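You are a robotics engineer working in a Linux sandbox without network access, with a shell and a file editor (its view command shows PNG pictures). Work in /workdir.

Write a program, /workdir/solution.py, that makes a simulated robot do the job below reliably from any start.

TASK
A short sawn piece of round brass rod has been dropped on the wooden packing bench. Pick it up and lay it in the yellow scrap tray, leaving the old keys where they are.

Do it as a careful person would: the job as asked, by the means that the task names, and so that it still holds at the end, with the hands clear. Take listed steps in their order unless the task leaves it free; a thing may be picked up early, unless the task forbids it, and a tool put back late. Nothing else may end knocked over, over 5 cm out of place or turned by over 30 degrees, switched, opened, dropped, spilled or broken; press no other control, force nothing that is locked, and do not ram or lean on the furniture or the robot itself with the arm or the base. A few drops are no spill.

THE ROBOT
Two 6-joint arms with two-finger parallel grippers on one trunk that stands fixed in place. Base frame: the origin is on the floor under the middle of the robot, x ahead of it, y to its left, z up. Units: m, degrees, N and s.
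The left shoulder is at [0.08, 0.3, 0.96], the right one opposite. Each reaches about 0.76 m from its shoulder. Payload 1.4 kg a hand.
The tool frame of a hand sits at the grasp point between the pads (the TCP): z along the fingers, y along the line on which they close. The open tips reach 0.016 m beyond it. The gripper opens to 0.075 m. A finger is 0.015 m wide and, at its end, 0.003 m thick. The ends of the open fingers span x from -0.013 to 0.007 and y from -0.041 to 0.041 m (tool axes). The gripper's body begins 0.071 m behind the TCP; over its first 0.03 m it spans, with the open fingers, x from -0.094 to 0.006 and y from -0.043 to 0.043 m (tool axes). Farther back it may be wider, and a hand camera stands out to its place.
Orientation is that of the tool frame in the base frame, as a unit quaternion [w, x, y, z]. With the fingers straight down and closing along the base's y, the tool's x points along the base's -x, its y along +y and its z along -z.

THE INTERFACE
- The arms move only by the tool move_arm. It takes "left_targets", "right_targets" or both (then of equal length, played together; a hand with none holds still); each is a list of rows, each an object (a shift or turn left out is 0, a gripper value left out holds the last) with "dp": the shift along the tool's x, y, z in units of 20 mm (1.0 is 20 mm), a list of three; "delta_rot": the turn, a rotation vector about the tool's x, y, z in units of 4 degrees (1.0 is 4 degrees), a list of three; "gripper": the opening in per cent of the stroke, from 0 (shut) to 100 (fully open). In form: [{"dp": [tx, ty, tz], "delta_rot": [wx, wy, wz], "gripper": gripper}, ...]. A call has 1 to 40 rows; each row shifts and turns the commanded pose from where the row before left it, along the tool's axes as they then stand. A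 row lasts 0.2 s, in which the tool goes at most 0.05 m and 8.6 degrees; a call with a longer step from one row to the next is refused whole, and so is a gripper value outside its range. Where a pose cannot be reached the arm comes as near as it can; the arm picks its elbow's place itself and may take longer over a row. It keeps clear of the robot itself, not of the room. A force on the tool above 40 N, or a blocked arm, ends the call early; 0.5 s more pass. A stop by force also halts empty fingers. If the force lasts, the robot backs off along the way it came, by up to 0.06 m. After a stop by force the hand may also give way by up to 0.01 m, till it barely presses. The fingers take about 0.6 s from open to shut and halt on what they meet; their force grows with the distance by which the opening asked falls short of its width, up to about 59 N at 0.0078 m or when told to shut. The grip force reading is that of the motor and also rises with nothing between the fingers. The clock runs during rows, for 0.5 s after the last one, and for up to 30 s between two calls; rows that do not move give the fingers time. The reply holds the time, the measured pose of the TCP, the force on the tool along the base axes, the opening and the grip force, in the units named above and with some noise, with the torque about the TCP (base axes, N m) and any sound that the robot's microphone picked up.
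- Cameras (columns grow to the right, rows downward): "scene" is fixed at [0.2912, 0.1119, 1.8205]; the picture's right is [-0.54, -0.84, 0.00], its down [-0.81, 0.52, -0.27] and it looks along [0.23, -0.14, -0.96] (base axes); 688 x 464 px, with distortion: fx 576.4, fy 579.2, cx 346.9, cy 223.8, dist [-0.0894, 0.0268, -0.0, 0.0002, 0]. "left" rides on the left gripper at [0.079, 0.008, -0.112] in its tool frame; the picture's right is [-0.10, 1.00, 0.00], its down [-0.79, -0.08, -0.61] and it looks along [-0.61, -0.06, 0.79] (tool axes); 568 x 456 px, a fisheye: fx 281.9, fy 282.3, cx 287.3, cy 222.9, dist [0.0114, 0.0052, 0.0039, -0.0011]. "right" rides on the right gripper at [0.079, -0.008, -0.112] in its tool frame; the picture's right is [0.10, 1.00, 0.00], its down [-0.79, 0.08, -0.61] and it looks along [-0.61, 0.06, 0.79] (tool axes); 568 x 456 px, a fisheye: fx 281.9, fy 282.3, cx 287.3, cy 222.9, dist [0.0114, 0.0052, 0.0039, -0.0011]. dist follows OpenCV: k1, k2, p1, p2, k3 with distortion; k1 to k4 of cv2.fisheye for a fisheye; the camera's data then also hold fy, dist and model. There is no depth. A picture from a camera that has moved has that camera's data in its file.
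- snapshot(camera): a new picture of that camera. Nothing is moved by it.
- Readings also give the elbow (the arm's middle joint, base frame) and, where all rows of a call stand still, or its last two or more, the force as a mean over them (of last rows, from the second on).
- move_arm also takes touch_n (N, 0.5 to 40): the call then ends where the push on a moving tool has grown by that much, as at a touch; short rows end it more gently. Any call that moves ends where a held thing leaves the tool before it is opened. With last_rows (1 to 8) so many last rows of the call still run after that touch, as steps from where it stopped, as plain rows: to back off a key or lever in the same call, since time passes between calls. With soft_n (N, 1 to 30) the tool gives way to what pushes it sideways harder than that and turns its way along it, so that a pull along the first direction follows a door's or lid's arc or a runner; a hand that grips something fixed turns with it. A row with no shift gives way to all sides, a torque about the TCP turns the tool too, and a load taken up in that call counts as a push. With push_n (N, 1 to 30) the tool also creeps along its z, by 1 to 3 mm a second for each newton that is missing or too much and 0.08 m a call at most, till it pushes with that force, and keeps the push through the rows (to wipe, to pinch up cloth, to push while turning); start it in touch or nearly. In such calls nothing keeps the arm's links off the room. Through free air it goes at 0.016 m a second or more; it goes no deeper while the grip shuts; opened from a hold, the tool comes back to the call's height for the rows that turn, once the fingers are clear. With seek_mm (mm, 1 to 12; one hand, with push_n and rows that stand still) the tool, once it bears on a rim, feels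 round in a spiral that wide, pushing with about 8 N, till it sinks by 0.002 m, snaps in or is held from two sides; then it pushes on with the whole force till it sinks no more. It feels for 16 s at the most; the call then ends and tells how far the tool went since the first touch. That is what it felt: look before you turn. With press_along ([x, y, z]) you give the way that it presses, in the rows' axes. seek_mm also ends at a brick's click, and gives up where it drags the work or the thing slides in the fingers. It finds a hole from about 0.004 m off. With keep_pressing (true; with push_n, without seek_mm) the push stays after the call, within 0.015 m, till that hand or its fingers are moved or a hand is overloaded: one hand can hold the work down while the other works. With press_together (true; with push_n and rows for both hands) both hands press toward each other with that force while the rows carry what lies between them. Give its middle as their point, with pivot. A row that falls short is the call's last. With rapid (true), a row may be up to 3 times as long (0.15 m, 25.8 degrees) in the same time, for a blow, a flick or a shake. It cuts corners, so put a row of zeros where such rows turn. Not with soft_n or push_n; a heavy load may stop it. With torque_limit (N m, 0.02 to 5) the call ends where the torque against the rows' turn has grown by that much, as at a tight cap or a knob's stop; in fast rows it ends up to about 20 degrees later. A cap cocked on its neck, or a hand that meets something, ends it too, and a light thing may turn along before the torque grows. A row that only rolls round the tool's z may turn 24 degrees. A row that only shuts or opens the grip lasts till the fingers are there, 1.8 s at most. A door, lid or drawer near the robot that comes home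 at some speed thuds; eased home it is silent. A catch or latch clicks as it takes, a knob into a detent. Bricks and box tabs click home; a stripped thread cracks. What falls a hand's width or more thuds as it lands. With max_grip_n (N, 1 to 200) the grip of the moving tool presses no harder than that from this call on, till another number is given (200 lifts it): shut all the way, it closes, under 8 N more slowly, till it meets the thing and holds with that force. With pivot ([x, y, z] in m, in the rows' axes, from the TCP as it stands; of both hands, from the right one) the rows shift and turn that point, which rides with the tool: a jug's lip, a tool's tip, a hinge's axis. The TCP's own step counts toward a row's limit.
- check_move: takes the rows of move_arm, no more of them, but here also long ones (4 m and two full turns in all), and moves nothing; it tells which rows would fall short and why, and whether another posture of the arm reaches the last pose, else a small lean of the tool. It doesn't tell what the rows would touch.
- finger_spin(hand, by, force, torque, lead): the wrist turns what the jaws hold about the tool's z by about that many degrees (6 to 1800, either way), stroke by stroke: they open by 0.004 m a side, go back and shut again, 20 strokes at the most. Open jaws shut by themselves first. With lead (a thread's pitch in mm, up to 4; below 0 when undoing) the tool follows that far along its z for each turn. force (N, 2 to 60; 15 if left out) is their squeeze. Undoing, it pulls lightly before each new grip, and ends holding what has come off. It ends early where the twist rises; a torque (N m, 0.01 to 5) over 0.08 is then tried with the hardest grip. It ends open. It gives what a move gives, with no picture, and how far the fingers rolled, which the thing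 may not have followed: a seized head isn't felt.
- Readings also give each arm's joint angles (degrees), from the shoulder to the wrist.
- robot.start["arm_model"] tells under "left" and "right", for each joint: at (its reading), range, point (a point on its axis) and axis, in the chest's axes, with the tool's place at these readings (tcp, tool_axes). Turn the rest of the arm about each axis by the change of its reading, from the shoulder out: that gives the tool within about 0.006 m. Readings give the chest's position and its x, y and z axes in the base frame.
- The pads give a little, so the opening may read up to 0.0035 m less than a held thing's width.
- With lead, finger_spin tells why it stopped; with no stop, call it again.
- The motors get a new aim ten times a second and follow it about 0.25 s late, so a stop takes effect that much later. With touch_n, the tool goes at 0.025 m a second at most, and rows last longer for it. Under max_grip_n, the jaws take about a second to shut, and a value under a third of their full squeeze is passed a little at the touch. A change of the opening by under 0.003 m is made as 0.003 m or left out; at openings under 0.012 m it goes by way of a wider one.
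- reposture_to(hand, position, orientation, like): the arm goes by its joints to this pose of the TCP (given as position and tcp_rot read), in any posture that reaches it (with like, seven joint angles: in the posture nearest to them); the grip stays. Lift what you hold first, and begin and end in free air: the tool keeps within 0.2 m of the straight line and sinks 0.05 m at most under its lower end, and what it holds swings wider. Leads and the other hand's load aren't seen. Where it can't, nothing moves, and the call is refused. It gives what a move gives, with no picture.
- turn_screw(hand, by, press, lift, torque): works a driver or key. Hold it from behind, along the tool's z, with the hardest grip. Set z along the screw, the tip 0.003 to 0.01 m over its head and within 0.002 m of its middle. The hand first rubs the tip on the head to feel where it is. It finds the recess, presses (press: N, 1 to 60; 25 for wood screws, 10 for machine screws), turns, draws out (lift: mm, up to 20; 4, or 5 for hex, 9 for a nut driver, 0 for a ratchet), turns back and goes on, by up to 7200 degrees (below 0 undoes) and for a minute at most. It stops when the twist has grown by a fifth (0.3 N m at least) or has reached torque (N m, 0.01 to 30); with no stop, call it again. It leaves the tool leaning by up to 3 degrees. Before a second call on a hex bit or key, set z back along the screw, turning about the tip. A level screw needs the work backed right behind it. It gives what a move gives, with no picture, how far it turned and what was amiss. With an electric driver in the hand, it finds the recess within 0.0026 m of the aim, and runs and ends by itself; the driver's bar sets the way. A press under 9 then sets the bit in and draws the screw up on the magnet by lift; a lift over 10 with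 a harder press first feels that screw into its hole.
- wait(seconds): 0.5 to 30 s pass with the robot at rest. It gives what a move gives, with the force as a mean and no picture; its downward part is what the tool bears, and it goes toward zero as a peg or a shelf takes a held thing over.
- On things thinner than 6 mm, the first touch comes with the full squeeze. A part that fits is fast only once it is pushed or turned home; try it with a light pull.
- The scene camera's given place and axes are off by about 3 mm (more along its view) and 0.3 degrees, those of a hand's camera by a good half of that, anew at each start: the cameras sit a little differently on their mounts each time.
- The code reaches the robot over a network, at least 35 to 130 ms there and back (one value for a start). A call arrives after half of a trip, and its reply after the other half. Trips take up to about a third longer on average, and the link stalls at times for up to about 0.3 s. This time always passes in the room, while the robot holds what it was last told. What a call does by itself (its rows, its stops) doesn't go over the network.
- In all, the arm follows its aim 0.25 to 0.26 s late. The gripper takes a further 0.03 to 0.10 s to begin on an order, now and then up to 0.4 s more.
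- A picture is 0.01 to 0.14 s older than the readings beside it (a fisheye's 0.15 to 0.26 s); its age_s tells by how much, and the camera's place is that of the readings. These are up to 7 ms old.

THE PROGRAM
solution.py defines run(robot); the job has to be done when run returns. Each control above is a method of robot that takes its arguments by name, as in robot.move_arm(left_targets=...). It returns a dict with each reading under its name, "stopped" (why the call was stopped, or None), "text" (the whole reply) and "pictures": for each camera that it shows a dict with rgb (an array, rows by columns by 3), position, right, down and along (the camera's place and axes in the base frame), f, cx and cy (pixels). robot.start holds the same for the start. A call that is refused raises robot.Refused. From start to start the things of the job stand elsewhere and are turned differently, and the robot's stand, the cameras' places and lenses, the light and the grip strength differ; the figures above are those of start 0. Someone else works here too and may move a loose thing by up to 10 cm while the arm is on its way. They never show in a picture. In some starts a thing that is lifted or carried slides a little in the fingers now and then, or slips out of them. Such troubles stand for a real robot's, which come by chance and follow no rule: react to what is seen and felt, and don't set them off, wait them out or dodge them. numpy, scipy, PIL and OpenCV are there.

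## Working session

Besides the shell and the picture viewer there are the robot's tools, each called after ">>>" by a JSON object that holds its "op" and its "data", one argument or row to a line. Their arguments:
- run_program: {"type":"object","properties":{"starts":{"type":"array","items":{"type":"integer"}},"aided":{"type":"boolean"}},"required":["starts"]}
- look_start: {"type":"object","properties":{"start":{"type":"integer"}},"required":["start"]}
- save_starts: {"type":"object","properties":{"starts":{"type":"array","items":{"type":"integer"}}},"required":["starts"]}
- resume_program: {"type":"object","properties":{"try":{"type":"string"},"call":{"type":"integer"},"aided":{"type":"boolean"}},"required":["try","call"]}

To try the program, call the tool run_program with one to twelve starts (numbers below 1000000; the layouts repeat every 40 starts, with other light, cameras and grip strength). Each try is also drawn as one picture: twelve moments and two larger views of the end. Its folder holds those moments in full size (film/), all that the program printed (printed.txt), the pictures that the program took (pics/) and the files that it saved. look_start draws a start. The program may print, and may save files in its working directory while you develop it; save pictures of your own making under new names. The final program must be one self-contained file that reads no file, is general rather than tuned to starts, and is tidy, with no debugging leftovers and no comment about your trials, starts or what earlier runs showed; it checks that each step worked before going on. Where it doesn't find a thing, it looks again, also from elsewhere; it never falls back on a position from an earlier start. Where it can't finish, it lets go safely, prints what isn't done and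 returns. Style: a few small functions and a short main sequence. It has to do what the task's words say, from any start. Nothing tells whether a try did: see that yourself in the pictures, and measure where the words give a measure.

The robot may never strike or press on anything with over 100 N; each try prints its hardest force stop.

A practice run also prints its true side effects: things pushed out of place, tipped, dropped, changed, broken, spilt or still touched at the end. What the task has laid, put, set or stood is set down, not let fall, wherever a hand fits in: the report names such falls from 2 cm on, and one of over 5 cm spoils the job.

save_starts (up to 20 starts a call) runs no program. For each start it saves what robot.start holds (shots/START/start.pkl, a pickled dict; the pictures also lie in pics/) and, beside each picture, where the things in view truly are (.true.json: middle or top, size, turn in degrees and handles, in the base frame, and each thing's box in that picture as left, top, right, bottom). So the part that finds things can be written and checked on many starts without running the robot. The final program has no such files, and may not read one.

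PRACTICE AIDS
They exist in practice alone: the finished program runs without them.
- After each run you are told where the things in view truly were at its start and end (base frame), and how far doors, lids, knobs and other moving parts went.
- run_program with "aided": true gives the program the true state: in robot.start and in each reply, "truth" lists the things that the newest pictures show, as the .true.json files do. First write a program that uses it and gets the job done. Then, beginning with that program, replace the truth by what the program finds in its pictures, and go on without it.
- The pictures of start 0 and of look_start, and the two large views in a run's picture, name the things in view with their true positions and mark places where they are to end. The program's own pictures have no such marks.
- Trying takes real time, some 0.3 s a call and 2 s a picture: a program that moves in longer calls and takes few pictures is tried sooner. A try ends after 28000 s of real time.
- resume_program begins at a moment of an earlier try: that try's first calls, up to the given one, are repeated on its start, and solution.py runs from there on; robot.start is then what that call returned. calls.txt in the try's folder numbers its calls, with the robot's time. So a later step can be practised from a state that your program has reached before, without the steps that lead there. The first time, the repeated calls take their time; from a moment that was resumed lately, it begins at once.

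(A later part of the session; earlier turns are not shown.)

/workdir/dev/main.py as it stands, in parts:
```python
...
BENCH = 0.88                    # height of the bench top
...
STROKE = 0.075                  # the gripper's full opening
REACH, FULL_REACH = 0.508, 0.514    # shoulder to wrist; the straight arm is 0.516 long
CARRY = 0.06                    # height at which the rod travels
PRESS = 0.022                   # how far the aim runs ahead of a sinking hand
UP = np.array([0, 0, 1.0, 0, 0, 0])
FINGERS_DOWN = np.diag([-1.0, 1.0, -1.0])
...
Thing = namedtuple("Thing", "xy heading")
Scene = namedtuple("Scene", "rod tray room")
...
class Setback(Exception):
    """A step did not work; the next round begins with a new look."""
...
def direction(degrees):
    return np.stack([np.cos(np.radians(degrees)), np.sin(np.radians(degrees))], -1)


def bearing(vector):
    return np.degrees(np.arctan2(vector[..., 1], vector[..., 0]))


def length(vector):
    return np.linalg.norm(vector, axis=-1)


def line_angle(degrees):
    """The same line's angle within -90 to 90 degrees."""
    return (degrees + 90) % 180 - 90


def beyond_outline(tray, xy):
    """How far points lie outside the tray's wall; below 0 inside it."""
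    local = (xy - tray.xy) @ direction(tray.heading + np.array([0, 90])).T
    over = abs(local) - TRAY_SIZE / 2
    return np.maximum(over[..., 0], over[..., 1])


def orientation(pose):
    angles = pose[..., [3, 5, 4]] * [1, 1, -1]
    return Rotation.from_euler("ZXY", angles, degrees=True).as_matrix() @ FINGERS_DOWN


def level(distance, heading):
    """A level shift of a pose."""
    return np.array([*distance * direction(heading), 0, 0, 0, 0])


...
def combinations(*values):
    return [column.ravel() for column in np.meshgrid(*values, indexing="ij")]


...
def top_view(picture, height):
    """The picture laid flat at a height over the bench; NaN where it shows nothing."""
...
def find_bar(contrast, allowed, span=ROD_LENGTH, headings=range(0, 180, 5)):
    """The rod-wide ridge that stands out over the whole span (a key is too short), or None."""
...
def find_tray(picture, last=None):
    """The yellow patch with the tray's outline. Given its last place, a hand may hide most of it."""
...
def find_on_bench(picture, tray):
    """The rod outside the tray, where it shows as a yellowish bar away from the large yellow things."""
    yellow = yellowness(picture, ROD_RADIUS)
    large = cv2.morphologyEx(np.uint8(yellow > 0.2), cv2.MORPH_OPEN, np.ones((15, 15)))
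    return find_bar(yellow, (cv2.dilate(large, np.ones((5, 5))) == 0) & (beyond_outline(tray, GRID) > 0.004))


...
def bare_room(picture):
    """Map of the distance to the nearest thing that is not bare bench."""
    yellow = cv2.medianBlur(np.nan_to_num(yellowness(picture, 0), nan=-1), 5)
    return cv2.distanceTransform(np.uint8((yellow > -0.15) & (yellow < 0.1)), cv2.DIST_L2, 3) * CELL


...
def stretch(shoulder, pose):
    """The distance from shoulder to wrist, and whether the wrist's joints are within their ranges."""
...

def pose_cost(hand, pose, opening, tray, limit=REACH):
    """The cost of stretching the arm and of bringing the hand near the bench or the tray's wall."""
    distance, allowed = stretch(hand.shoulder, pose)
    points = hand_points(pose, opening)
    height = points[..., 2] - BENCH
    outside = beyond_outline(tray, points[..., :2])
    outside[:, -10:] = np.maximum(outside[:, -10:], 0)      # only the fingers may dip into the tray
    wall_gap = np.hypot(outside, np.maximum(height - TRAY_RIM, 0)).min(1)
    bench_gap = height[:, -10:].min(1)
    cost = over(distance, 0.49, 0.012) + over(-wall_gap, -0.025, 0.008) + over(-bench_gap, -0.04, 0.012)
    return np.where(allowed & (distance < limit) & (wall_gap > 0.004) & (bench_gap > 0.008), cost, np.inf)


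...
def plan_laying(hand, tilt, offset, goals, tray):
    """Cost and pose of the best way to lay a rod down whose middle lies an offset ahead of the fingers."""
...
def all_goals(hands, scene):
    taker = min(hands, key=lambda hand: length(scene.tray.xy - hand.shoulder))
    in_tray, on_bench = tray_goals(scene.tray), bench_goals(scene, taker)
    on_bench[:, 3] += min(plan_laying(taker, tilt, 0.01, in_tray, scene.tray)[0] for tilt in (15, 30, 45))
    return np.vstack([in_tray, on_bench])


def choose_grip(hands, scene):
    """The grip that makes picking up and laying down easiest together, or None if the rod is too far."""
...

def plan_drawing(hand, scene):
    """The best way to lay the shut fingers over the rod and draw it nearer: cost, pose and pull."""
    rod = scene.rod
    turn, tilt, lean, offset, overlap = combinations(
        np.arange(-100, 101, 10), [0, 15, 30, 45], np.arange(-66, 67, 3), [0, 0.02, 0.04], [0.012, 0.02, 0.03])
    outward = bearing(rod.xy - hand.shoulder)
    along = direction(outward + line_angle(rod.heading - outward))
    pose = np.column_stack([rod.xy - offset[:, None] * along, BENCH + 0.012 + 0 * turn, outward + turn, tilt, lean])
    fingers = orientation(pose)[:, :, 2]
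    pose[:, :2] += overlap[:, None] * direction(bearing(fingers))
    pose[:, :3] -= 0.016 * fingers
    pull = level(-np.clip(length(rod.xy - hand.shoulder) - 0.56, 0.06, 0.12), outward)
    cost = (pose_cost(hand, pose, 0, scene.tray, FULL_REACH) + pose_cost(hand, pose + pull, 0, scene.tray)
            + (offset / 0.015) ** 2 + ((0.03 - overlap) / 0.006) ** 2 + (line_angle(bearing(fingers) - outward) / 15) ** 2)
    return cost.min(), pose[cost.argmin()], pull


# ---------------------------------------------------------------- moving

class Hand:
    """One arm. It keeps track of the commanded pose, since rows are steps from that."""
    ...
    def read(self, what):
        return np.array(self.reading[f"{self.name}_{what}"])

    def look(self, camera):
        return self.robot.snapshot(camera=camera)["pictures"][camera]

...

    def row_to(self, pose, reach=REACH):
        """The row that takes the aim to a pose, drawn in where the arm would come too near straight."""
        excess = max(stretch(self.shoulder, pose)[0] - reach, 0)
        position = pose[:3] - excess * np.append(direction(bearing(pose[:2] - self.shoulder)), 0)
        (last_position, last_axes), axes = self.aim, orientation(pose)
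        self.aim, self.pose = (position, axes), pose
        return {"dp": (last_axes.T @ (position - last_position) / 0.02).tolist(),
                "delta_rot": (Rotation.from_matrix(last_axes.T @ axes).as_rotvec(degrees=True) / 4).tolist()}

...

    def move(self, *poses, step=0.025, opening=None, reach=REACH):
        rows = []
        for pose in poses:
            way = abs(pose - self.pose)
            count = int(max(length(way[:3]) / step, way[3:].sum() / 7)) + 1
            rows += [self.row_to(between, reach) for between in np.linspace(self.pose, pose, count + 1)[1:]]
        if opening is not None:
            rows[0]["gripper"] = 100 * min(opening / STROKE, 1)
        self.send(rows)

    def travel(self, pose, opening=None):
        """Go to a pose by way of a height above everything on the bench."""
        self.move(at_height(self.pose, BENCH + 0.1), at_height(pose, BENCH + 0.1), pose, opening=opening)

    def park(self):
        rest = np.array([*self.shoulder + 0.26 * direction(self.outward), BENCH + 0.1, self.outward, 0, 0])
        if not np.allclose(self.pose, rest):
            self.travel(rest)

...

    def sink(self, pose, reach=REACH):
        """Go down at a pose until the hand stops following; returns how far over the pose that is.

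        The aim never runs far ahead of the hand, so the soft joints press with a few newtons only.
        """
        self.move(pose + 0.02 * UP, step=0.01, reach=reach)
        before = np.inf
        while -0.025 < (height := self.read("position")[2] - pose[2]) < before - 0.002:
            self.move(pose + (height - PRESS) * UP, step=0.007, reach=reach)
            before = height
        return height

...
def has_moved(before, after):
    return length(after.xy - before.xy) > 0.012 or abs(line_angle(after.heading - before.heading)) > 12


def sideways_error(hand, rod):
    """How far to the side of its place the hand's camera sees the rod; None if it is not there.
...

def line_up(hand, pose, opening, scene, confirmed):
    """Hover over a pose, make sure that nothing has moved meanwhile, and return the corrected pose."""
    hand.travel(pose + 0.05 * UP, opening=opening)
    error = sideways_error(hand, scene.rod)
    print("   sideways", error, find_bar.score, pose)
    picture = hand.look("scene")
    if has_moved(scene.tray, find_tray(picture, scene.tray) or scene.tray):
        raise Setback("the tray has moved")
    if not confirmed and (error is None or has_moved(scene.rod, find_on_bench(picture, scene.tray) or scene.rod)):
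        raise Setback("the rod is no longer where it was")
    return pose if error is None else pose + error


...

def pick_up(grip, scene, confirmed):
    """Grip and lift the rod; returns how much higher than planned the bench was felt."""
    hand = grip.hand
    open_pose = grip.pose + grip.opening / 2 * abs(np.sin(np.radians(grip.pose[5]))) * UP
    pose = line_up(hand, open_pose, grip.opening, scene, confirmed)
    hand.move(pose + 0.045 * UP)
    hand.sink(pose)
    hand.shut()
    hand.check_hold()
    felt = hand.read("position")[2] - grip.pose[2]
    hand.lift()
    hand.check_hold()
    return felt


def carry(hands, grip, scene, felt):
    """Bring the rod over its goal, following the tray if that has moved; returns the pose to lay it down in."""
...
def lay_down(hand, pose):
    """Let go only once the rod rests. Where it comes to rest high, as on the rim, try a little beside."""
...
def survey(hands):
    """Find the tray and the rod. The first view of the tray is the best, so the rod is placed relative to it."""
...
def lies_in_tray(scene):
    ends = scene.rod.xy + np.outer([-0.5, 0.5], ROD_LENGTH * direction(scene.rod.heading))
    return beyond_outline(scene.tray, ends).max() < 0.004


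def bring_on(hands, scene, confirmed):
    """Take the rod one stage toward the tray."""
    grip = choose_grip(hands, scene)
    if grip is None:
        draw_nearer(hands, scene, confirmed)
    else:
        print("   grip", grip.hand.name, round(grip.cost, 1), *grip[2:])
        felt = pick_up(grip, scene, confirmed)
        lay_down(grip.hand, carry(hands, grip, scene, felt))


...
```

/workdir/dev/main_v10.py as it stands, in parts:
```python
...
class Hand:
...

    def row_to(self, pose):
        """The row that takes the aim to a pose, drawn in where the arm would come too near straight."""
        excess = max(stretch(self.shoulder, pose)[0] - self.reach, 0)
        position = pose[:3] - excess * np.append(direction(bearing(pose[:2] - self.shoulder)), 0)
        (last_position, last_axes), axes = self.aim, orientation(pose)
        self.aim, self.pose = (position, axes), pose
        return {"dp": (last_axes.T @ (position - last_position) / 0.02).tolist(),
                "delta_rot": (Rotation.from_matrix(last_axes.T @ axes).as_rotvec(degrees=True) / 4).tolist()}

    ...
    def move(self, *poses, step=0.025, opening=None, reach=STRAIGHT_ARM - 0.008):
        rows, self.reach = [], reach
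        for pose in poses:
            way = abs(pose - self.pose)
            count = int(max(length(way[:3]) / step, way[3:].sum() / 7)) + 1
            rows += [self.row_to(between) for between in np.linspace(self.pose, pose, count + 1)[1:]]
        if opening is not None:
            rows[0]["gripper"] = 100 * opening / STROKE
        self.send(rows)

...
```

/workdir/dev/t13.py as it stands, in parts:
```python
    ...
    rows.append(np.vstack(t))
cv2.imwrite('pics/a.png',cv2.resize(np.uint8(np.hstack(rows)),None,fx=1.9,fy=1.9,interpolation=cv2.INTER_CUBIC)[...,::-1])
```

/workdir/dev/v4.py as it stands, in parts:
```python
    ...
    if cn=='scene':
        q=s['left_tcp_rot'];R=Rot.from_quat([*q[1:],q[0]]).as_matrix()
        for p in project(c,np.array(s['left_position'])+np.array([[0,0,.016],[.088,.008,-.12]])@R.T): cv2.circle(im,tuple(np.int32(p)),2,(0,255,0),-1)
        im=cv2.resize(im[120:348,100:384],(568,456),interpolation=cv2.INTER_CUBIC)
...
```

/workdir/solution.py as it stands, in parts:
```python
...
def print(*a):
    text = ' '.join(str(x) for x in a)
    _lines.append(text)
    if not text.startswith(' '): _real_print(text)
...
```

View /workdir/runs/011_start5/film.png

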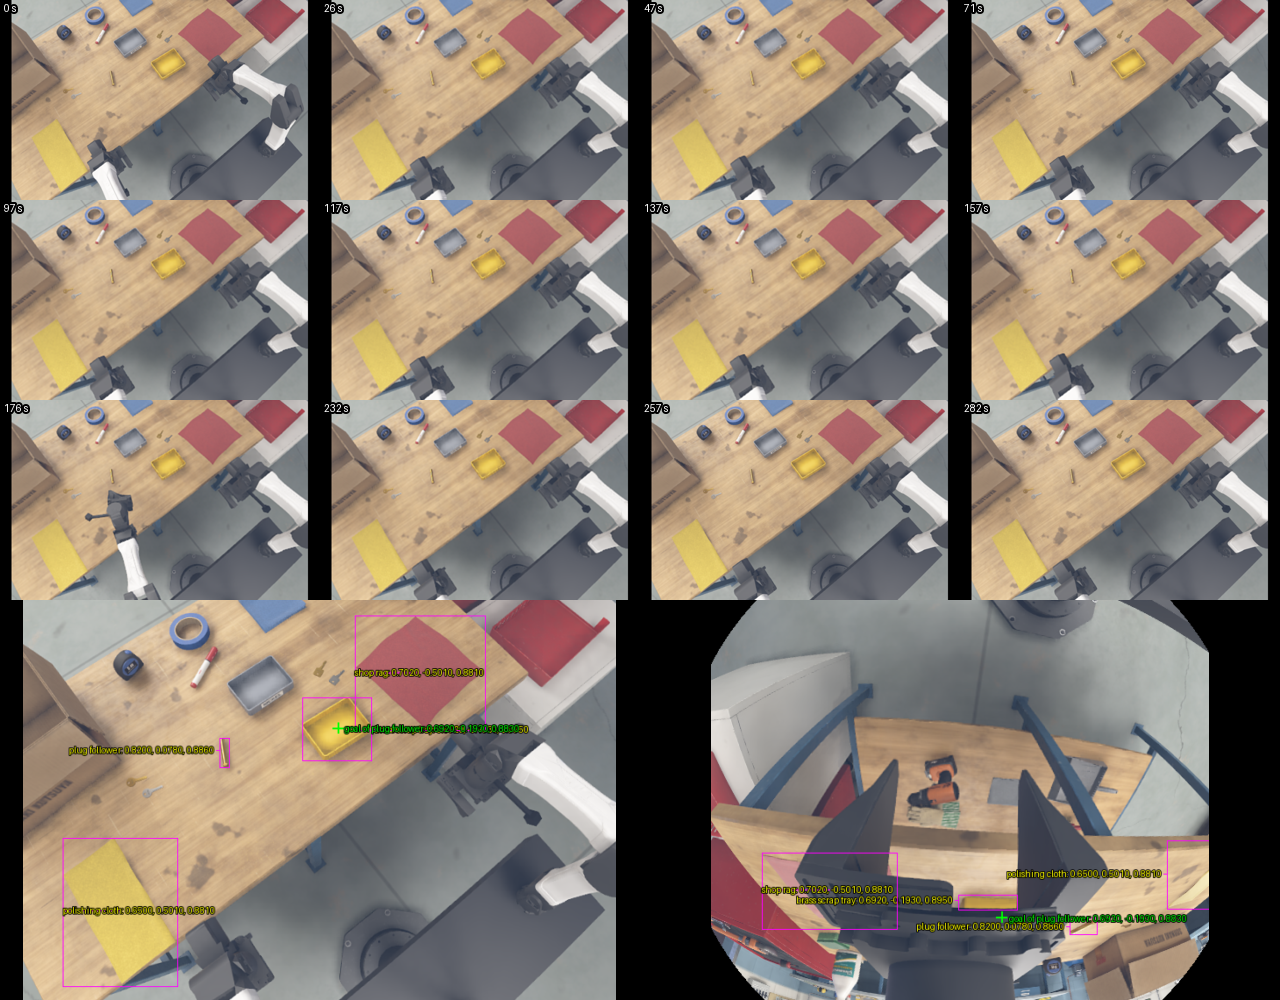

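```bash
cd /workdir && ls runs/011_start5/film; for f in runs/011_start0/log.txt runs/011_start28/log.txt runs/011_start15/log.txt runs/010_start9/printed.txt runs/010_start29/printed.txt; do echo == $f; grep -v '^\.$' $f | sed -n '/   draw/,/draw_nearer/p' | cut -c1-170 | grep -v snap; done
```

```text
00_0s.png
01_26s.png
02_47s.png
03_71s.png
04_97s.png
05_117s.png
06_137s.png
07_157s.png
08_176s.png
09_232s.png
10_257s.png
11_282s.png
== runs/011_start0/log.txt
   draw left 3.5738246353339145 [   0.7314    0.09      0.9021 -117.861     0.       51.    ] [-0.1142  0.0368  0.      0.      0.      0.    ] (np.float64(0.500283428789
  14.3 l travel.move            [0.7252, 0.0903, 0.9576] e[-2. -1.  6.] F[-5.  1.  1.] w0.0000 g45  ROD [0.733, 0.085, 0.886] y-45.0 t0
   sideways [0.0091 0.0032 0.     0.     0.     0.    ] 0.13432425 [   0.7314    0.09      0.9021 -117.861     0.       51.    ]
  18.2 l sink.move              [0.7388, 0.0912, 0.9301] e[-2. -2.  8.] F[ 4. -2.  2.] w0.0000 g45  ROD [0.733, 0.085, 0.886] y-45.0 t0
  19.2 l sink.move              [0.7398, 0.091, 0.9171] e[-1. -2.  9.] F[ 3. -1.  2.] w0.0000 g45  ROD [0.733, 0.085, 0.886] y-45.0 t0
  20.1 l sink.move              [0.7402, 0.0909, 0.9057] e[-0. -2. 11.] F[ 0. -0.  1.] w0.0000 g45  ROD [0.733, 0.085, 0.886] y-45.0 t0
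  21.1 l sink.move              [0.7419, 0.0903, 0.9005] e[ 1. -3. 17.] F[ 0. -1.  3.] w0.0000 g45  ROD [0.733, 0.085, 0.886] y-45.0 t0
  21.9 l sink.move              [0.7433, 0.0904, 0.8997] e[ 3. -3. 21.] F[0. 0. 3.] w0.0000 g45  ROD [0.734, 0.085, 0.886] y-45.0 t0
  25.5 l draw_nearer.move       [0.639, 0.1256, 0.8971] e[13. -4. 19.] F[ 8. -3.  0.] w0.0000 g45  ROD [0.628, 0.121, 0.886] y-46.0 t0
== runs/011_start28/log.txt
== runs/011_start15/log.txt
== runs/010_start9/printed.txt
   draw left 0.042091806264011905 [  0.6915   0.0822   0.9027  70.9712   0.     -48.    ] [-0.085   0.0293  0.      0.      0.      0.    ] (np.float64(0.4825513029282187
 12.4 l approach.move          [0.6907, 0.0837, 0.9478] e[-1.  2. -5.] F[ 7. -1.  1.] w0.0000  ROD [0.67, 0.088, 0.886] y70.0 t0
   sideways [ 0.0004 -0.0008  0.      0.      0.      0.    ] 0.16645132 [  0.6915   0.0822   0.9027  70.9712   0.     -48.    ]
 16.1 l sink.move              [0.6919, 0.0828, 0.9186] e[-0.  1. -4.] F[ 1.  1. -0.] w0.0000  ROD [0.67, 0.088, 0.886] y70.0 t0
 17.6 l sink.move              [0.6951, 0.0819, 0.9068] e[ 3.  0. 10.] F[ 7. -2.  3.] w0.0000  ROD [0.67, 0.088, 0.886] y70.0 t0
 18.6 l sink.move              [0.6981, 0.0812, 0.9057] e[ 6. -0. 21.] F[6. 0. 4.] w0.0000  ROD [0.67, 0.088, 0.886] y70.0 t0
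 21.6 l draw_nearer.move       [0.6204, 0.1047, 0.9052] e[13. -6. 20.] F[ 7. -3.  1.] w0.0000  ROD [0.6, 0.104, 0.886] y74.0 t0
== runs/010_start29/printed.txt
   draw left 1.8077493682342822 [   0.713     0.0388    0.9021 -121.5532    0.       51.    ] [-0.1116  0.0441  0.      0.      0.      0.    ] (np.float64(0.500365040723
 13.7 l approach.move          [0.7074, 0.039, 0.9555] e[-2. -1.  3.] F[-14.   5.  -2.] w0.0000  ROD [0.69, 0.045, 0.886] y32.0 t0
   sideways [-0.012  -0.0023  0.      0.      0.      0.    ] 0.14720853 [   0.713     0.0388    0.9021 -121.5532    0.       51.    ]
 17.2 l sink.move              [0.7018, 0.0378, 0.9099] e[  1.   1. -12.] F[16. -6.  0.] w0.0000  ROD [0.69, 0.045, 0.886] y32.0 t0
 18.8 l sink.move              [0.7001, 0.0372, 0.8868] e[-1.  1. -1.] F[ 3. -1.  1.] w0.0000  ROD [0.69, 0.045, 0.886] y32.0 t0
 19.7 l sink.move              [0.7019, 0.0365, 0.8854] e[1. 0. 9.] F[ 3. -0.  2.] w0.0000  ROD [0.69, 0.045, 0.886] y32.0 t0
 20.7 l sink.move              [0.7043, 0.0355, 0.8839] e[ 3. -1. 18.] F[-9.  4.  3.] w0.0000  ROD [0.69, 0.045, 0.886] y32.0 t0
 21.4 l sink.move              [0.7052, 0.035, 0.8841] e[ 4. -1. 22.] F[-6.  2.  3.] w0.0000  ROD [0.69, 0.045, 0.886] y32.0 t0
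 25.0 l draw_nearer.move       [0.6037, 0.0751, 0.8828] e[14. -5. 21.] F[ 8. -3.  0.] w0.0000  ROD [0.589, 0.085, 0.886] y33.0 t2
```

```bash
cd /workdir && cat > dev/e5.py <<'EOF'


def run(robot):
    hand = Hand(robot, "left"); hand.park()
    out = -12
    for sign in (1, -1):
        res = []
        for k, lean in enumerate((56, 62, 68, 72, 76, 80)):
            pose = np.array([*hand.shoulder + 0.69 * direction(out), BENCH, out - 95 * sign, 0, lean * sign])
            pose[:3] -= 0.016 * orientation(pose)[:, 2]
            try:
                if k == 0: hand.travel(pose + 0.05 * UP, opening=0)
                else: hand.move(hand.pose + 0.055 * UP, pose + 0.05 * UP)
                h = hand.sink(pose + 0.01 * UP) + 0.01
                axes = Rotation.from_quat(np.roll(hand.read("tcp_rot"), -1)).as_matrix()
                res.append('%d:%.1f(%.0f)' % (lean, h * 1e3, np.degrees(np.arccos(-axes[2, 2]))))
            except Setback as e: res.append(str(e)[:40])
        print(sign, *res)
        hand.park()
EOF
cat dev/main.py dev/e5.py > solution.py
```

```text
(no output)
```

>>> {"op": "run_program", "data": {
  "starts": [5,45,85],
  "aided": true
}}

```text
start 5: the program ran to its end; ended at 78 s after 50 calls; force stops 0; side effects: none; picture: runs/012_start5/film.png
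truly, at the start (base frame, m): plug follower middle [0.81, 0.083, 0.886], turned 157.0 degrees; brass scrap tray top [0.692, -0.193, 0.883], turned 87.0 degrees; brass scrap tray middle [0.692, -0.193, 0.895], turned 87.0 degrees; polishing cloth middle [0.65, 0.501, 0.881], its own corners [[0.498, 0.577, 0.881], [0.499, 0.573, 0.883], [0.799, 0.573, 0.883], [0.799, 0.574, 0.881]], 52% lying open; shop rag middle [0.702, -0.501, 0.881], its own corners [[0.55, -0.385, 0.881], [0.583, -0.643, 0.881], [0.844, -0.613, 0.881], [0.812, -0.356, 0.883]], 100% lying open; old key middle [0.82, -0.299, 0.881], turned -76.0 degrees
truly, at the end (base frame, m): plug follower middle [0.81, 0.083, 0.886], turned 157.0 degrees; brass scrap tray top [0.692, -0.193, 0.883], turned 87.0 degrees; brass scrap tray middle [0.692, -0.193, 0.895], turned 87.0 degrees; shop rag middle [0.702, -0.501, 0.881], its own corners [[0.55, -0.385, 0.881], [0.583, -0.643, 0.881], [0.844, -0.613, 0.881], [0.812, -0.356, 0.883]], 100% lying open; polishing cloth middle [0.65, 0.501, 0.881], its own corners [[0.498, 0.577, 0.881], [0.499, 0.573, 0.883], [0.799, 0.573, 0.883], [0.799, 0.574, 0.881]], 52% lying open; old key middle [0.82, -0.299, 0.881], turned -76.0 degrees
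1 56:22.4(58) 62:23.3(64) 68:25.7(70) 72:32.7(74) 76:40.0(78) 80:47.2(82)
-1 56:22.5(58) 62:23.9(64) 68:25.2(70) 72:33.3(74) 76:40.6(78) 80:47.6(83)

start 45: the program ran to its end; ended at 80 s after 51 calls; force stops 0; side effects: none; picture: runs/012_start45/film.png
truly, at the start (base frame, m): plug follower middle [0.81, 0.083, 0.886], turned 157.0 degrees; brass scrap tray top [0.692, -0.193, 0.883], turned 87.0 degrees; brass scrap tray middle [0.692, -0.193, 0.895], turned 87.0 degrees; polishing cloth middle [0.65, 0.501, 0.881], its own corners [[0.498, 0.577, 0.881], [0.499, 0.573, 0.883], [0.799, 0.573, 0.883], [0.799, 0.574, 0.881]], 52% lying open; shop rag middle [0.702, -0.501, 0.881], its own corners [[0.55, -0.385, 0.881], [0.583, -0.643, 0.881], [0.844, -0.613, 0.881], [0.812, -0.356, 0.883]], 100% lying open; old key middle [0.82, -0.299, 0.881], turned -76.0 degrees
truly, at the end (base frame, m): plug follower middle [0.886, 0.116, 0.886], turned 158.0 degrees; brass scrap tray top [0.692, -0.193, 0.883], turned 87.0 degrees; brass scrap tray middle [0.692, -0.193, 0.895], turned 87.0 degrees; shop rag middle [0.702, -0.501, 0.881], its own corners [[0.55, -0.385, 0.881], [0.583, -0.643, 0.881], [0.844, -0.613, 0.881], [0.812, -0.356, 0.883]], 100% lying open; polishing cloth middle [0.65, 0.501, 0.881], its own corners [[0.498, 0.577, 0.881], [0.499, 0.573, 0.883], [0.799, 0.573, 0.883], [0.799, 0.574, 0.881]], 52% lying open; old key middle [0.82, -0.299, 0.881], turned -76.0 degrees
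1 56:22.3(58) 62:23.1(64) 68:26.0(70) 72:32.9(74) 76:39.9(78) 80:47.3(83)
-1 56:22.8(57) 62:23.6(64) 68:25.5(70) 72:33.4(74) 76:41.0(79) 80:47.4(83)

start 85: the program ran to its end; ended at 82 s after 51 calls; force stops 0; side effects: none; picture: runs/012_start85/film.png
truly, at the start (base frame, m): plug follower middle [0.81, 0.083, 0.886], turned 157.0 degrees; brass scrap tray top [0.692, -0.193, 0.883], turned 87.0 degrees; brass scrap tray middle [0.692, -0.193, 0.895], turned 87.0 degrees; polishing cloth middle [0.65, 0.501, 0.881], its own corners [[0.498, 0.577, 0.881], [0.499, 0.573, 0.883], [0.799, 0.573, 0.883], [0.799, 0.574, 0.881]], 52% lying open; shop rag middle [0.702, -0.501, 0.881], its own corners [[0.55, -0.385, 0.881], [0.583, -0.643, 0.881], [0.844, -0.613, 0.881], [0.812, -0.356, 0.883]], 100% lying open; old key middle [0.82, -0.299, 0.881], turned -76.0 degrees; old key middle [0.848, 0.281, 0.881], turned -100.0 degrees
truly, at the end (base frame, m): plug follower middle [0.81, 0.083, 0.886], turned 157.0 degrees; brass scrap tray top [0.692, -0.193, 0.883], turned 87.0 degrees; brass scrap tray middle [0.692, -0.193, 0.895], turned 87.0 degrees; shop rag middle [0.702, -0.501, 0.881], its own corners [[0.55, -0.385, 0.881], [0.583, -0.643, 0.881], [0.844, -0.613, 0.881], [0.812, -0.356, 0.883]], 100% lying open; polishing cloth middle [0.65, 0.501, 0.881], its own corners [[0.498, 0.577, 0.881], [0.499, 0.573, 0.883], [0.799, 0.573, 0.883], [0.799, 0.574, 0.881]], 52% lying open; old key middle [0.82, -0.299, 0.881], turned -76.0 degrees
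1 56:22.4(58) 62:23.3(64) 68:25.5(70) 72:33.4(74) 76:40.0(78) 80:47.0(83)
-1 56:22.4(58) 62:23.7(64) 68:25.6(70) 72:32.9(74) 76:39.8(78) 80:47.2(82)
```

```bash
cd /workdir && cat > dev/t14.py <<'EOF'
import pickle,sys,glob
import main
from main import *
G0=main.GRID
tiles=[]
for f,k in (('011_start5',2),('011_start5',8),('011_start0',2),('010_start13',2),('010_start27',2),('010_start29',2),('010_start9',2),('011_start5',11)):
    t,cn,r,s=pickle.load(open(f'runs/{f}/log.pkl','rb'))[k]
    p=r['pictures']['scene']; pos=np.array(s['left_position']); ax=Rotation.from_quat(np.roll(s['left_tcp_rot'],-1)).as_matrix()
    tip=pos+ax@[-.003,0,.016]
    main.GRID=np.stack(np.meshgrid(np.arange(-.09,.09,.0005),np.arange(-.09,.09,.0005),indexing='ij'),-1)+tip[:2]
    v=np.uint8(np.nan_to_num(top_view(p,tip[2]-BENCH))).copy()
    cv2.drawMarker(v,(180,180),(0,255,0),0,20); cv2.putText(v,f,(3,14),0,.5,(255,0,0)); tiles.append(v)
cv2.imwrite('pics/a.png',np.vstack([np.hstack(tiles[i:i+4]) for i in (0,4)])[...,::-1])
EOF
python3 dev/t14.py
```

```text
(no output)
```

View /workdir/pics/a.png

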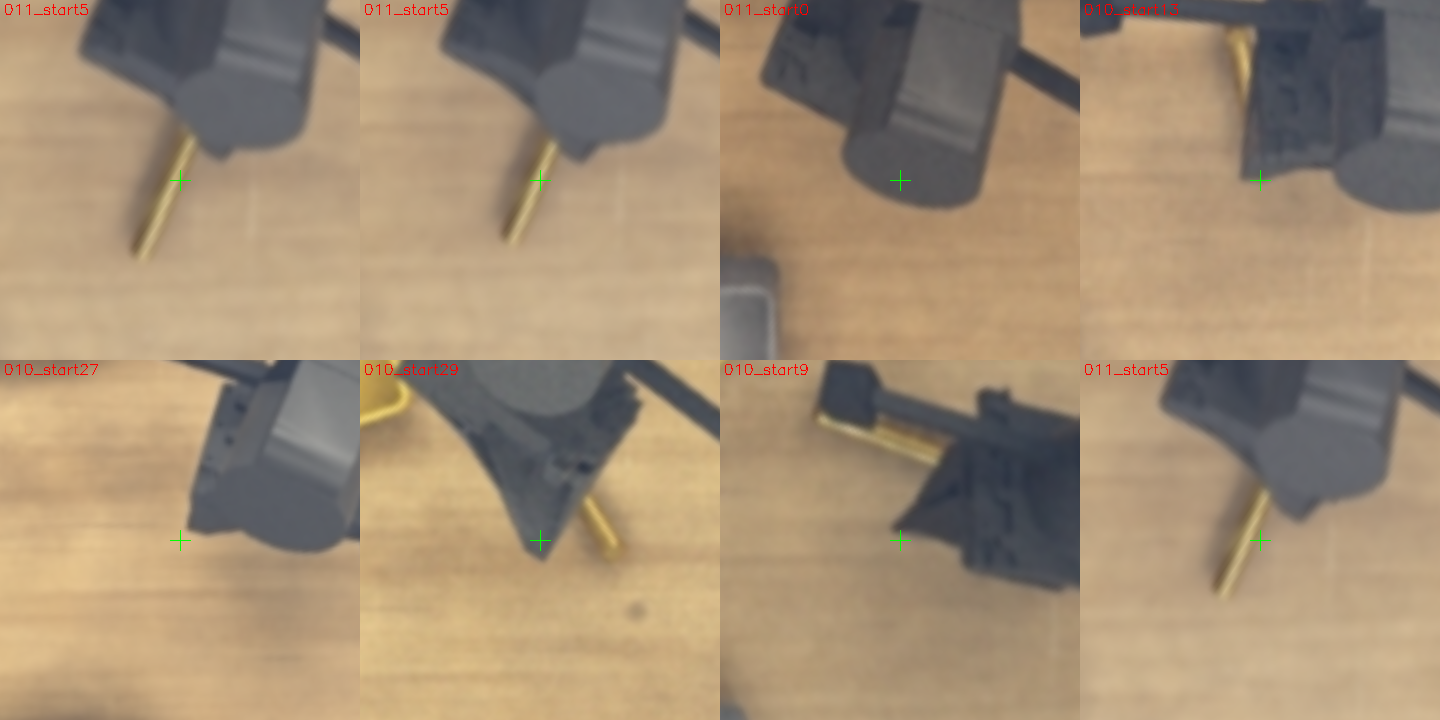

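```bash
cd /workdir && for s in 14 15 36 18; do echo == $s; cut -c1-200 runs/011_start$s/log.txt | awk '/shut/{b=""} {b=b"\n"$0} END{print b}' | grep -v 'snap\|survey\|travel'; done
```

```text
== 14

  23.4 l pick_up.shut           [0.6091, 0.214, 0.8872] e[ 3.  2. 20.] F[-1.  0.  5.] w0.0113 g52  ROD [0.615, 0.216, 0.887] y-157.0 t3
  26.0 l lift.move              [0.6023, 0.2133, 0.9411] e[-3.  2. -6.] F[ 2. -0. -0.] w0.0113 g52  ROD [0.606, 0.215, 0.937] y-157.0 t4
   lay 8.61425360290186 [  0.6585  -0.0484   0.8981 -93.      35.      45.    ] felt -0.009921467763081226 rod [ 0.6585 -0.0484] Thing(xy=array([ 0.65, -0.06]), heading=87)
  31.7 l carry.move             [0.656, -0.0455, 0.9451] e[-3.  3. -3.] F[-13.   7.  -1.] w0.0113 g52  ROD [0.65, -0.058, 0.954] y90.0 t48
   tray Thing(xy=array([ 0.65, -0.06]), heading=87) 0.3051696717739105
  35.0 l lay_down.move          [0.6561, -0.0457, 0.9453] e[-2.  3. -3.] F[-3.  2. -1.] w0.0113 g52  ROD [0.65, -0.059, 0.954] y90.0 t48
  36.6 l sink.move              [0.6569, -0.0465, 0.9119] e[-2.  2.  4.] F[-1.  2.  2.] w0.0113 g52  ROD [0.653, -0.06, 0.922] y90.0 t49
  37.8 l sink.move              [0.657, -0.0464, 0.8941] e[-2.  2.  4.] F[-0.  0.  1.] w0.0113 g52  ROD [0.653, -0.061, 0.904] y90.0 t49
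  39.0 l sink.move              [0.6617, -0.0494, 0.8893] e[ 3. -1. 17.] F[0. 1. 2.] w0.0113 g52  ROD [0.658, -0.063, 0.901] y90.0 t51
  39.8 l sink.move              [0.6636, -0.0499, 0.8888] e[ 5. -1. 22.] F[ 2. -1.  3.] w0.0113 g52  ROD [0.66, -0.064, 0.901] y90.0 t52
   height 0.0006043541638540706
  40.8 l let_go.move            [0.6626, -0.0499, 0.8888] e[ 4. -1.  6.] F[ 5. -3. -0.] w0.0113 g52  ROD [0.659, -0.064, 0.9] y89.0 t51 TRAY [0.647, -0.062] y87.0
  42.0 l let_go.move            [0.6661, -0.0508, 0.8956] e[ 8. -2. 13.] F[ 4. -2.  1.] w0.0281 g0  ROD [0.682, -0.066, 0.889] y88.0 t89 TRAY [0.646, -0.063] y88.0
  44.6 l lift.move              [0.6585, -0.0464, 0.9627] e[0. 2. 7.] F[ 8. -4.  3.] w0.0281 g0  ROD [0.677, -0.061, 0.889] y89.0 t90 TRAY [0.641, -0.058] y89.0
Done: the rod lies in the yellow tray.
== 15

  33.7 l pick_up.shut           [0.5859, 0.2089, 0.9045] e[-2. -2. 22.] F[-0.  0.  6.] w0.0114 g52  ROD [0.589, 0.201, 0.886] y117.0 t0
  36.4 l lift.move              [0.5843, 0.2113, 0.9689] e[-1. -0.  4.] F[-1.  0. -0.] w0.0112 g52  ROD [0.585, 0.204, 0.948] y117.0 t2
   lay 9.228426962410897 [  0.6498  -0.0395   0.8981 -73.      35.      45.    ] felt 0.007378532236918756 rod [ 0.6498 -0.0395] Thing(xy=array([ 0.656, -0.052]), heading=117)
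  39.6 l carry.move             [0.6463, -0.0388, 0.9623] e[-4.  1. -3.] F[-13.   9.  -4.] w0.0112 g52  ROD [0.657, -0.037, 0.935] y104.0 t44
   tray Thing(xy=array([ 0.654, -0.054]), heading=117) 0.25514303450476
  42.8 l lay_down.move          [0.6465, -0.0389, 0.9621] e[-3.  1. -3.] F[-9.  7. -4.] w0.0112 g52  ROD [0.658, -0.038, 0.939] y104.0 t45
  44.1 l sink.move              [0.6513, -0.0414, 0.9161] e[ 1. -2. -9.] F[ 6. -4. -0.] w0.0112 g52  ROD [0.664, -0.042, 0.893] y104.0 t45 TRAY [0.656, -0.056] y-62.0
  45.6 l sink.move              [0.6593, -0.0444, 0.9141] e[ 9. -5. 20.] F[ 8. -6.  4.] w0.0112 g52  ROD [0.674, -0.045, 0.893] y105.0 t49 TRAY [0.666, -0.06] y-63.0
  46.4 l sink.move              [0.6589, -0.0443, 0.9143] e[ 9. -5. 22.] F[ 6. -5.  2.] w0.0112 g52  ROD [0.674, -0.045, 0.893] y105.0 t49
   height 0.008804354163854056
  47.5 l let_go.move            [0.6543, -0.041, 0.9151] e[ 4. -1.  7.] F[-4.  2. -0.] w0.0112 g52  ROD [0.669, -0.042, 0.893] y105.0 t47
  48.7 l let_go.move            [0.6558, -0.0413, 0.9208] e[ 6. -2. 12.] F[-2.  2. -0.] w0.0282 g0  ROD [0.673, -0.04, 0.889] y105.0 t0 TRAY [0.665, -0.061] y-62.0
  51.2 l lift.move              [0.6456, -0.0358, 0.99] e[-0.  1.  9.] F[-9.  6. -2.] w0.0282 g0  ROD [0.673, -0.04, 0.889] y105.0 t0 TRAY [0.664, -0.061] y-62.0
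Done: the rod lies in the yellow tray.
== 36

  45.6 l pick_up.shut           [0.6581, 0.0887, 0.898] e[ 9. -3. 22.] F[ 1. -1.  3.] w0.0112 g50  ROD [0.679, 0.093, 0.886] y-156.0 t2
  48.4 l lift.move              [0.6354, 0.0963, 0.9561] e[-2.  0. -2.] F[-3.  0. -1.] w0.0112 g50  ROD [0.655, 0.101, 0.942] y-156.0 t7
   lay 11.094672862026968 [  0.6638  -0.0486   0.8979 -79.      40.      45.    ] felt -0.00045003416805922125 rod [ 0.6657 -0.0584] Thing(xy=array([ 0.68, -0.07]), heading=81)
  53.9 l carry.move             [0.6626, -0.0461, 0.9569] e[-1.  3. -1.] F[ 8. -5.  2.] w0.0112 g50  ROD [0.674, -0.068, 0.945] y103.0 t66
   tray Thing(xy=array([ 0.682, -0.07 ]), heading=81) 0.21618432414531707
  57.1 l lay_down.move          [0.6622, -0.0465, 0.9562] e[-2.  2. -1.] F[ 2. -1.  1.] w0.0112 g50  ROD [0.674, -0.068, 0.945] y103.0 t66
  58.5 l sink.move              [0.6605, -0.0468, 0.9115] e[-3.  2. -6.] F[ 4. -2.  1.] w0.0112 g49  ROD [0.673, -0.067, 0.9] y103.0 t66
  59.9 l sink.move              [0.667, -0.0508, 0.9104] e[ 3. -2. 21.] F[0. 0. 3.] w0.0112 g51  ROD [0.68, -0.072, 0.902] y103.0 t68 TRAY [0.676, -0.068] y-100.0
   height 0.012991186657554055
  60.9 l let_go.move            [0.6655, -0.0496, 0.9105] e[ 2. -1.  6.] F[-7.  4. -1.] w0.0112 g50  ROD [0.678, -0.071, 0.901] y103.0 t68 TRAY [0.675, -0.068] y-100.0
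  62.9 l let_go.move            [0.6692, -0.0503, 0.9181] e[ 5. -2. 14.] F[-1.  1.  0.] w0.0282 g0  ROD [0.692, -0.068, 0.889] y101.0 t1 TRAY [0.673, -0.07] y-99.0
  65.5 l lift.move              [0.6595, -0.0469, 0.9839] e[-0. -1.  6.] F[-11.   8.  -3.] w0.0282 g0  ROD [0.692, -0.068, 0.889] y101.0 t0
Done: the rod lies in the yellow tray.
== 18

  43.6 l pick_up.shut           [0.5718, 0.1228, 0.8955] e[ 3.  1. 21.] F[-5.  2.  4.] w0.0112 g56  ROD [0.577, 0.125, 0.886] y-158.0 t1
  46.4 l lift.move              [0.5664, 0.1221, 0.9515] e[-2.  0. -4.] F[10. -4.  3.] w0.0112 g56  ROD [0.571, 0.124, 0.941] y-158.0 t3
   lay 9.5797260150007 [   0.6384   -0.0727    0.8981 -103.       35.       45.    ] felt -0.0016214677630812524 rod [ 0.6384 -0.0727] Thing(xy=array([ 0.652, -0.096]), heading=117)
  52.1 l carry.move             [0.6324, -0.0708, 0.9526] e[-6.  2. -4.] F[-15.   8.  -3.] w0.0112 g56  ROD [0.635, -0.079, 0.943] y80.0 t44
   tray Thing(xy=array([ 0.652, -0.098]), heading=117) 0.2636666805744171
  55.3 l lay_down.move          [0.6335, -0.0718, 0.9546] e[-5.  1. -2.] F[-8.  3. -1.] w0.0112 g56  ROD [0.636, -0.08, 0.944] y80.0 t44
  56.8 l sink.move              [0.6338, -0.072, 0.9165] e[-5.  1.  0.] F[ 6. -4.  2.] w0.0112 g56  ROD [0.637, -0.08, 0.906] y80.0 t44
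  58.2 l sink.move              [0.638, -0.0749, 0.9085] e[-0. -2. 14.] F[ 2. -1.  3.] w0.0112 g56  ROD [0.641, -0.083, 0.899] y80.0 t46
  59.1 l sink.move              [0.6406, -0.0768, 0.9087] e[ 2. -4. 22.] F[ 3. -2.  5.] w0.0112 g56  ROD [0.644, -0.085, 0.9] y80.0 t47
   height 0.012204354163854014
  60.3 l let_go.move            [0.6384, -0.0755, 0.9083] e[ 0. -3.  6.] F[-6.  3. -1.] w0.0112 g56  ROD [0.642, -0.083, 0.899] y80.0 t46 TRAY [0.649, -0.092] y116.0
  62.3 l let_go.move            [0.6406, -0.0779, 0.9159] e[ 2. -5. 13.] F[-2.  0.  0.] w0.0281 g0  ROD [0.659, -0.088, 0.889] y91.0 t1 TRAY [0.648, -0.092] y116.0
  64.8 l lift.move              [0.6296, -0.0695, 0.9736] e[-4. -0. -2.] F[-4.  2. -1.] w0.0281 g0  ROD [0.658, -0.087, 0.889] y91.0 t0
Done: the rod lies in the yellow tray.
```

```bash
cd /workdir && python3 - <<'EOF'
s=open('dev/main.py').read()
def rep(a,b,n=1):
    global s
    assert s.count(a)==n,(s.count(a),a)
    s=s.replace(a,b)
def between(a,b,new):
    global s
    i=s.index(a); j=s.index(b,i) if b else len(s)
    s=s[:i]+new+s[j:]
rep('''REACH, FULL_REACH = 0.508, 0.514    # shoulder to wrist; the straight arm is 0.516 long''','''REACH = 0.508                   # shoulder to wrist, with the elbow still a little bent''')
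rep('def pose_cost(hand, pose, opening, tray, limit=REACH):','def pose_cost(hand, pose, opening, tray):')
rep('(distance < limit) & (wall_gap > 0.004) & (bench_gap > 0.008)','(distance < REACH) & (wall_gap > 0.004) & (bench_gap > 0.004)')
between('def plan_drawing','# ---------------------------------------------------------------- moving','''def plan_drawing(hand, scene):
    """The best way to lay the shut fingers over the rod, or its near end, and draw it in: cost, pose and pull."""
    rod = scene.rod
    swing, side, lean, offset, overlap = combinations(
        np.arange(-40, 41, 5), [-1, 1], np.arange(32, 69, 3), np.arange(6) * 0.01, [0.012, 0.02, 0.03])
    outward = bearing(rod.xy - hand.shoulder)
    along = direction(outward + line_angle(rod.heading - outward))
    tips = rod.xy - offset[:, None] * along + overlap[:, None] * direction(outward + swing)
    pose = np.column_stack([tips, BENCH + 0.013 + 0 * side, outward + swing - 90 * side, 0 * side, lean * side])
    pose[:, :3] -= 0.016 * orientation(pose)[:, :, 2]
    pull = level(-np.clip(length(rod.xy - hand.shoulder) - 0.56, 0.06, 0.12), outward)
    cost = sum(pose_cost(hand, pose + part * pull, 0, scene.tray) for part in (0, 0.5, 1)) / 6
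    cost += (offset / 0.015) ** 2 + ((0.03 - overlap) / 0.008) ** 2 + (swing / 15) ** 2
    return cost.min(), pose[cost.argmin()], pull


''')
rep('def row_to(self, pose, reach=REACH):','def row_to(self, pose):')
rep('pose)[0] - reach, 0)','pose)[0] - REACH, 0)')
rep('opening=None, reach=REACH):','opening=None):')
rep('self.row_to(between, reach)','self.row_to(between)')
rep('def sink(self, pose, reach=REACH):','def sink(self, pose):')
rep(', reach=reach)',')',2)
between('def line_up','def pick_up','''def line_up(hand, pose, opening, scene, retries):
    """Hover over a pose, make sure that nothing has moved meanwhile, and return the sideways correction.

    On a retry the rod has been seen twice in this place, so it need not show from under the hand.
    """
    hand.travel(pose + 0.05 * UP, opening=opening)
    error = sideways_error(hand, scene.rod)
    print("   sideways", error, find_bar.score, pose)
    picture = hand.look("scene")
    if has_moved(scene.tray, find_tray(picture, scene.tray) or scene.tray):
        raise Setback("the tray has moved")
    if not retries and (error is None or has_moved(scene.rod, find_on_bench(picture, scene.tray) or scene.rod)):
        raise Setback("the rod is no longer where it was")
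    return 0 if error is None else error


def draw_nearer(hands, scene, retries):
    """The fingertip is narrow and sits a little off its reading, so each retry aims and leans differently."""
    (cost, pose, pull), hand = min(((plan_drawing(hand, scene), hand) for hand in hands), key=lambda plan: plan[0][0])
    print("   draw", hand.name, cost, pose, pull, stretch(hand.shoulder, pose), retries)
    if cost == np.inf:
        raise Setback("the rod is out of reach")
    pose = pose + level((0, 0.011, -0.011)[retries % 3], pose[3])
    pose[5] += np.sign(pose[5]) * (0, -5, 4)[retries // 3 % 3]
    line_up(hand, pose, 0, scene, retries)
    hand.sink(pose)
    hand.move(hand.pose + pull, step=0.008)


''')
rep('''def pick_up(grip, scene, confirmed):''','''def pick_up(grip, scene, retries):''')
rep('''    open_pose = grip.pose + grip.opening / 2 * abs(np.sin(np.radians(grip.pose[5]))) * UP
    pose = line_up(hand, open_pose, grip.opening, scene, confirmed)
''','''    pose = grip.pose + grip.opening / 2 * abs(np.sin(np.radians(grip.pose[5]))) * UP
    pose = pose + line_up(hand, pose, grip.opening, scene, retries)
''')
between('def bring_on',None,'''def bring_on(hands, scene, retries):
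    """Take the rod one stage toward the tray."""
    grip = choose_grip(hands, scene)
    if grip is None:
        draw_nearer(hands, scene, retries)
    else:
        print("   grip", grip.hand.name, round(grip.cost, 1), *grip[2:])
        felt = pick_up(grip, scene, retries)
        lay_down(grip.hand, carry(hands, grip, scene, felt))


def run(robot):
    hands = [Hand(robot, "left"), Hand(robot, "right")]
    last_rod, retries = None, 0
    for rounds_left in range(ROUNDS, -1, -1):
        try:
            scene = survey(hands)
            if lies_in_tray(scene):
                print("Done: the rod lies in the yellow tray.")
                return
            retries = retries + 1 if last_rod and not has_moved(last_rod, scene.rod) else 0
            last_rod = scene.rod
            if rounds_left:
                bring_on(hands, scene, retries)
        except Setback as setback:
            print(f"Setback: {setback}.")
    print("Not done: the rod has not been seen lying in the yellow tray.")
''')
rep('''UP = np.array''','''ROUNDS = 16
UP = np.array''')
open('dev/main.py','w').write(s)
EOF
cat > dev/mc.py <<'EOF'
import pickle,json,time,sys
from multiprocessing import Pool
from main import *
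np.set_printoptions(precision=3,suppress=True,linewidth=200)
H=[type('H',(),dict(shoulder=np.array([.06,s]),name=n)) for s,n in((.3,'L'),(-.3,'R'))]
def chain(rod,tray,room):
    out=''
    for k in range(5):
        sc=Scene(rod,tray,room); g=choose_grip(H,sc)
        if g is None:
            (c,q,pull),h=min(((plan_drawing(h,sc),h) for h in H),key=lambda x:x[0][0]); tip=q[:3]+.016*orientation(q)[:,2]
            if c==np.inf: return False,out+' | NO DRAW r=%.3f'%min(length(rod.xy-h.shoulder) for h in H)
            out+=' | DRAW %s %.1f b%d d%.3f tip %s'%(h.name,c,q[5],stretch(h.shoulder,q)[0],np.round((tip[:2]-rod.xy)@direction(bearing(rod.xy-h.shoulder)+np.array([0,90])).T*1e3)); rod=Thing(rod.xy+.7*pull[:2],rod.heading)
            gap=beyond_outline(tray,rod.xy+np.outer([-.04,0,.04],direction(rod.heading))).min()
            if gap<0: out+=' HITS TRAY %.0f'%(gap*1e3)
            continue
        c,q=plan_laying(g.hand,g.pose[4],g.offset,all_goals(H,sc),tray)
        if c==np.inf: return False,out+' | NO LAY'
        xy=q[:2]+g.offset*direction(q[3]); ins=beyond_outline(tray,xy)<0
        out+=' | %s %.1f a%d b%d g%d s%d w%d > %s %.1f b%d'%(g.hand.name,g.cost,g.pose[4],g.pose[5],line_angle(g.pose[3]-rod.heading),g.offset*1e3,g.opening*1e3,'T' if ins else np.round(xy,2),c,q[5])
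        if ins: return True,out
        rod=Thing(xy,q[3])
    return False,out+' LOOP'
def job(i):
    p=pickle.load(open(f'shots/{i}/start.pkl','rb'))['pictures']['scene']
    tray=find_tray(p); rod=find_on_bench(p,tray); room=bare_room(p); rng=np.random.default_rng(i); res=[]
    res.append((i,-1,*chain(rod,tray,room),rod,tray))
    while len(res)<1+int(sys.argv[1]):
        r=Thing(rod.xy+rng.uniform(.04,.1)*direction(rng.uniform(0,360)),rod.heading)
        gap=beyond_outline(tray,r.xy+np.outer(np.linspace(-.04,.04,5),direction(r.heading))).min()
        if gap>.02: res.append((i,gap,*chain(r,tray,room),r,tray))
    return res
if __name__=='__main__':
    R=sum(Pool().map(job,range(40)),[])
    for i,gap,ok,out,r,t in R:
        if not ok or 'HITS' in out or (gap<0 and 'DRAW' in out): print(i,'gap%.0f'%(gap*1e3),r.xy,r.heading,out)
    print(sum(x[2] for x in R),len(R),'draws',sum('DRAW' in x[3] for x in R))
EOF
nproc; time OMP_NUM_THREADS=1 python3 dev/mc.py 8
```

```text
2
0 gap-1000 [0.73  0.084] 135  | DRAW L 1.0 b56 d0.505 tip [30. -3.] | L 0.7 a40 b0 g7 s10 w70 > T 1.9 b15
5 gap-1000 [0.807 0.092] 155  | DRAW L 10.1 b68 d0.506 tip [-10.   3.] | L 9.7 a45 b20 g-5 s20 w70 > [ 0.56 -0.08] 15.4 b0 | R 0.0 a35 b0 g0 s0 w70 > T 6.9 b-30
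5 gap118 [0.838 0.009] 155  | NO DRAW r=0.831
5 gap215 [0.869 0.11 ] 155  | NO DRAW r=0.831
5 gap195 [0.85  0.092] 155  | NO DRAW r=0.817
5 gap186 [0.872 0.081] 155  | NO DRAW r=0.841
5 gap126 [0.859 0.014] 155  | NO DRAW r=0.849
9 gap-1000 [0.674 0.088] 70  | DRAW L 0.0 b-47 d0.486 tip [30.  0.] | L 5.0 a35 b-12 g-29 s0 w70 > T 2.4 b-30
9 gap31 [0.687 0.013] 70  | DRAW L 1.5 b-53 d0.505 tip [29. 10.] HITS TRAY -11 | L 8.2 a35 b16 g25 s10 w70 > T 2.4 b-30
9 gap41 [ 0.695 -0.009] 70  | DRAW L 3.9 b-59 d0.503 tip [28. 20.] HITS TRAY -19 | R 9.6 a40 b-20 g10 s10 w70 > T 0.1 b0
13 gap-1000 [0.745 0.159] 10  | DRAW L 0.9 b56 d0.500 tip [30. -3.] | L 0.2 a40 b0 g-6 s0 w70 > [0.54 0.04] 10.2 b0 | R 0.1 a40 b0 g0 s0 w70 > T 0.8 b15
27 gap-1000 [ 0.67  -0.012] 45  | DRAW L 0.4 b-53 d0.500 tip [30.  0.] | R 2.4 a40 b0 g-18 s0 w70 > T 0.2 b0
27 gap62 [ 0.693 -0.105] 45  | DRAW R 1.6 b47 d0.499 tip [30. -0.] HITS TRAY -8 | R 2.0 a35 b-4 g7 s10 w70 > T 0.1 b0
29 gap-1000 [0.697 0.047] 35  | DRAW L 0.4 b-53 d0.500 tip [30.  0.] | R 5.0 a45 b0 g0 s20 w70 > T 3.2 b0
355 360 draws 64
real	5m0.270s
user	9m1.961s
sys	0m3.633s
```

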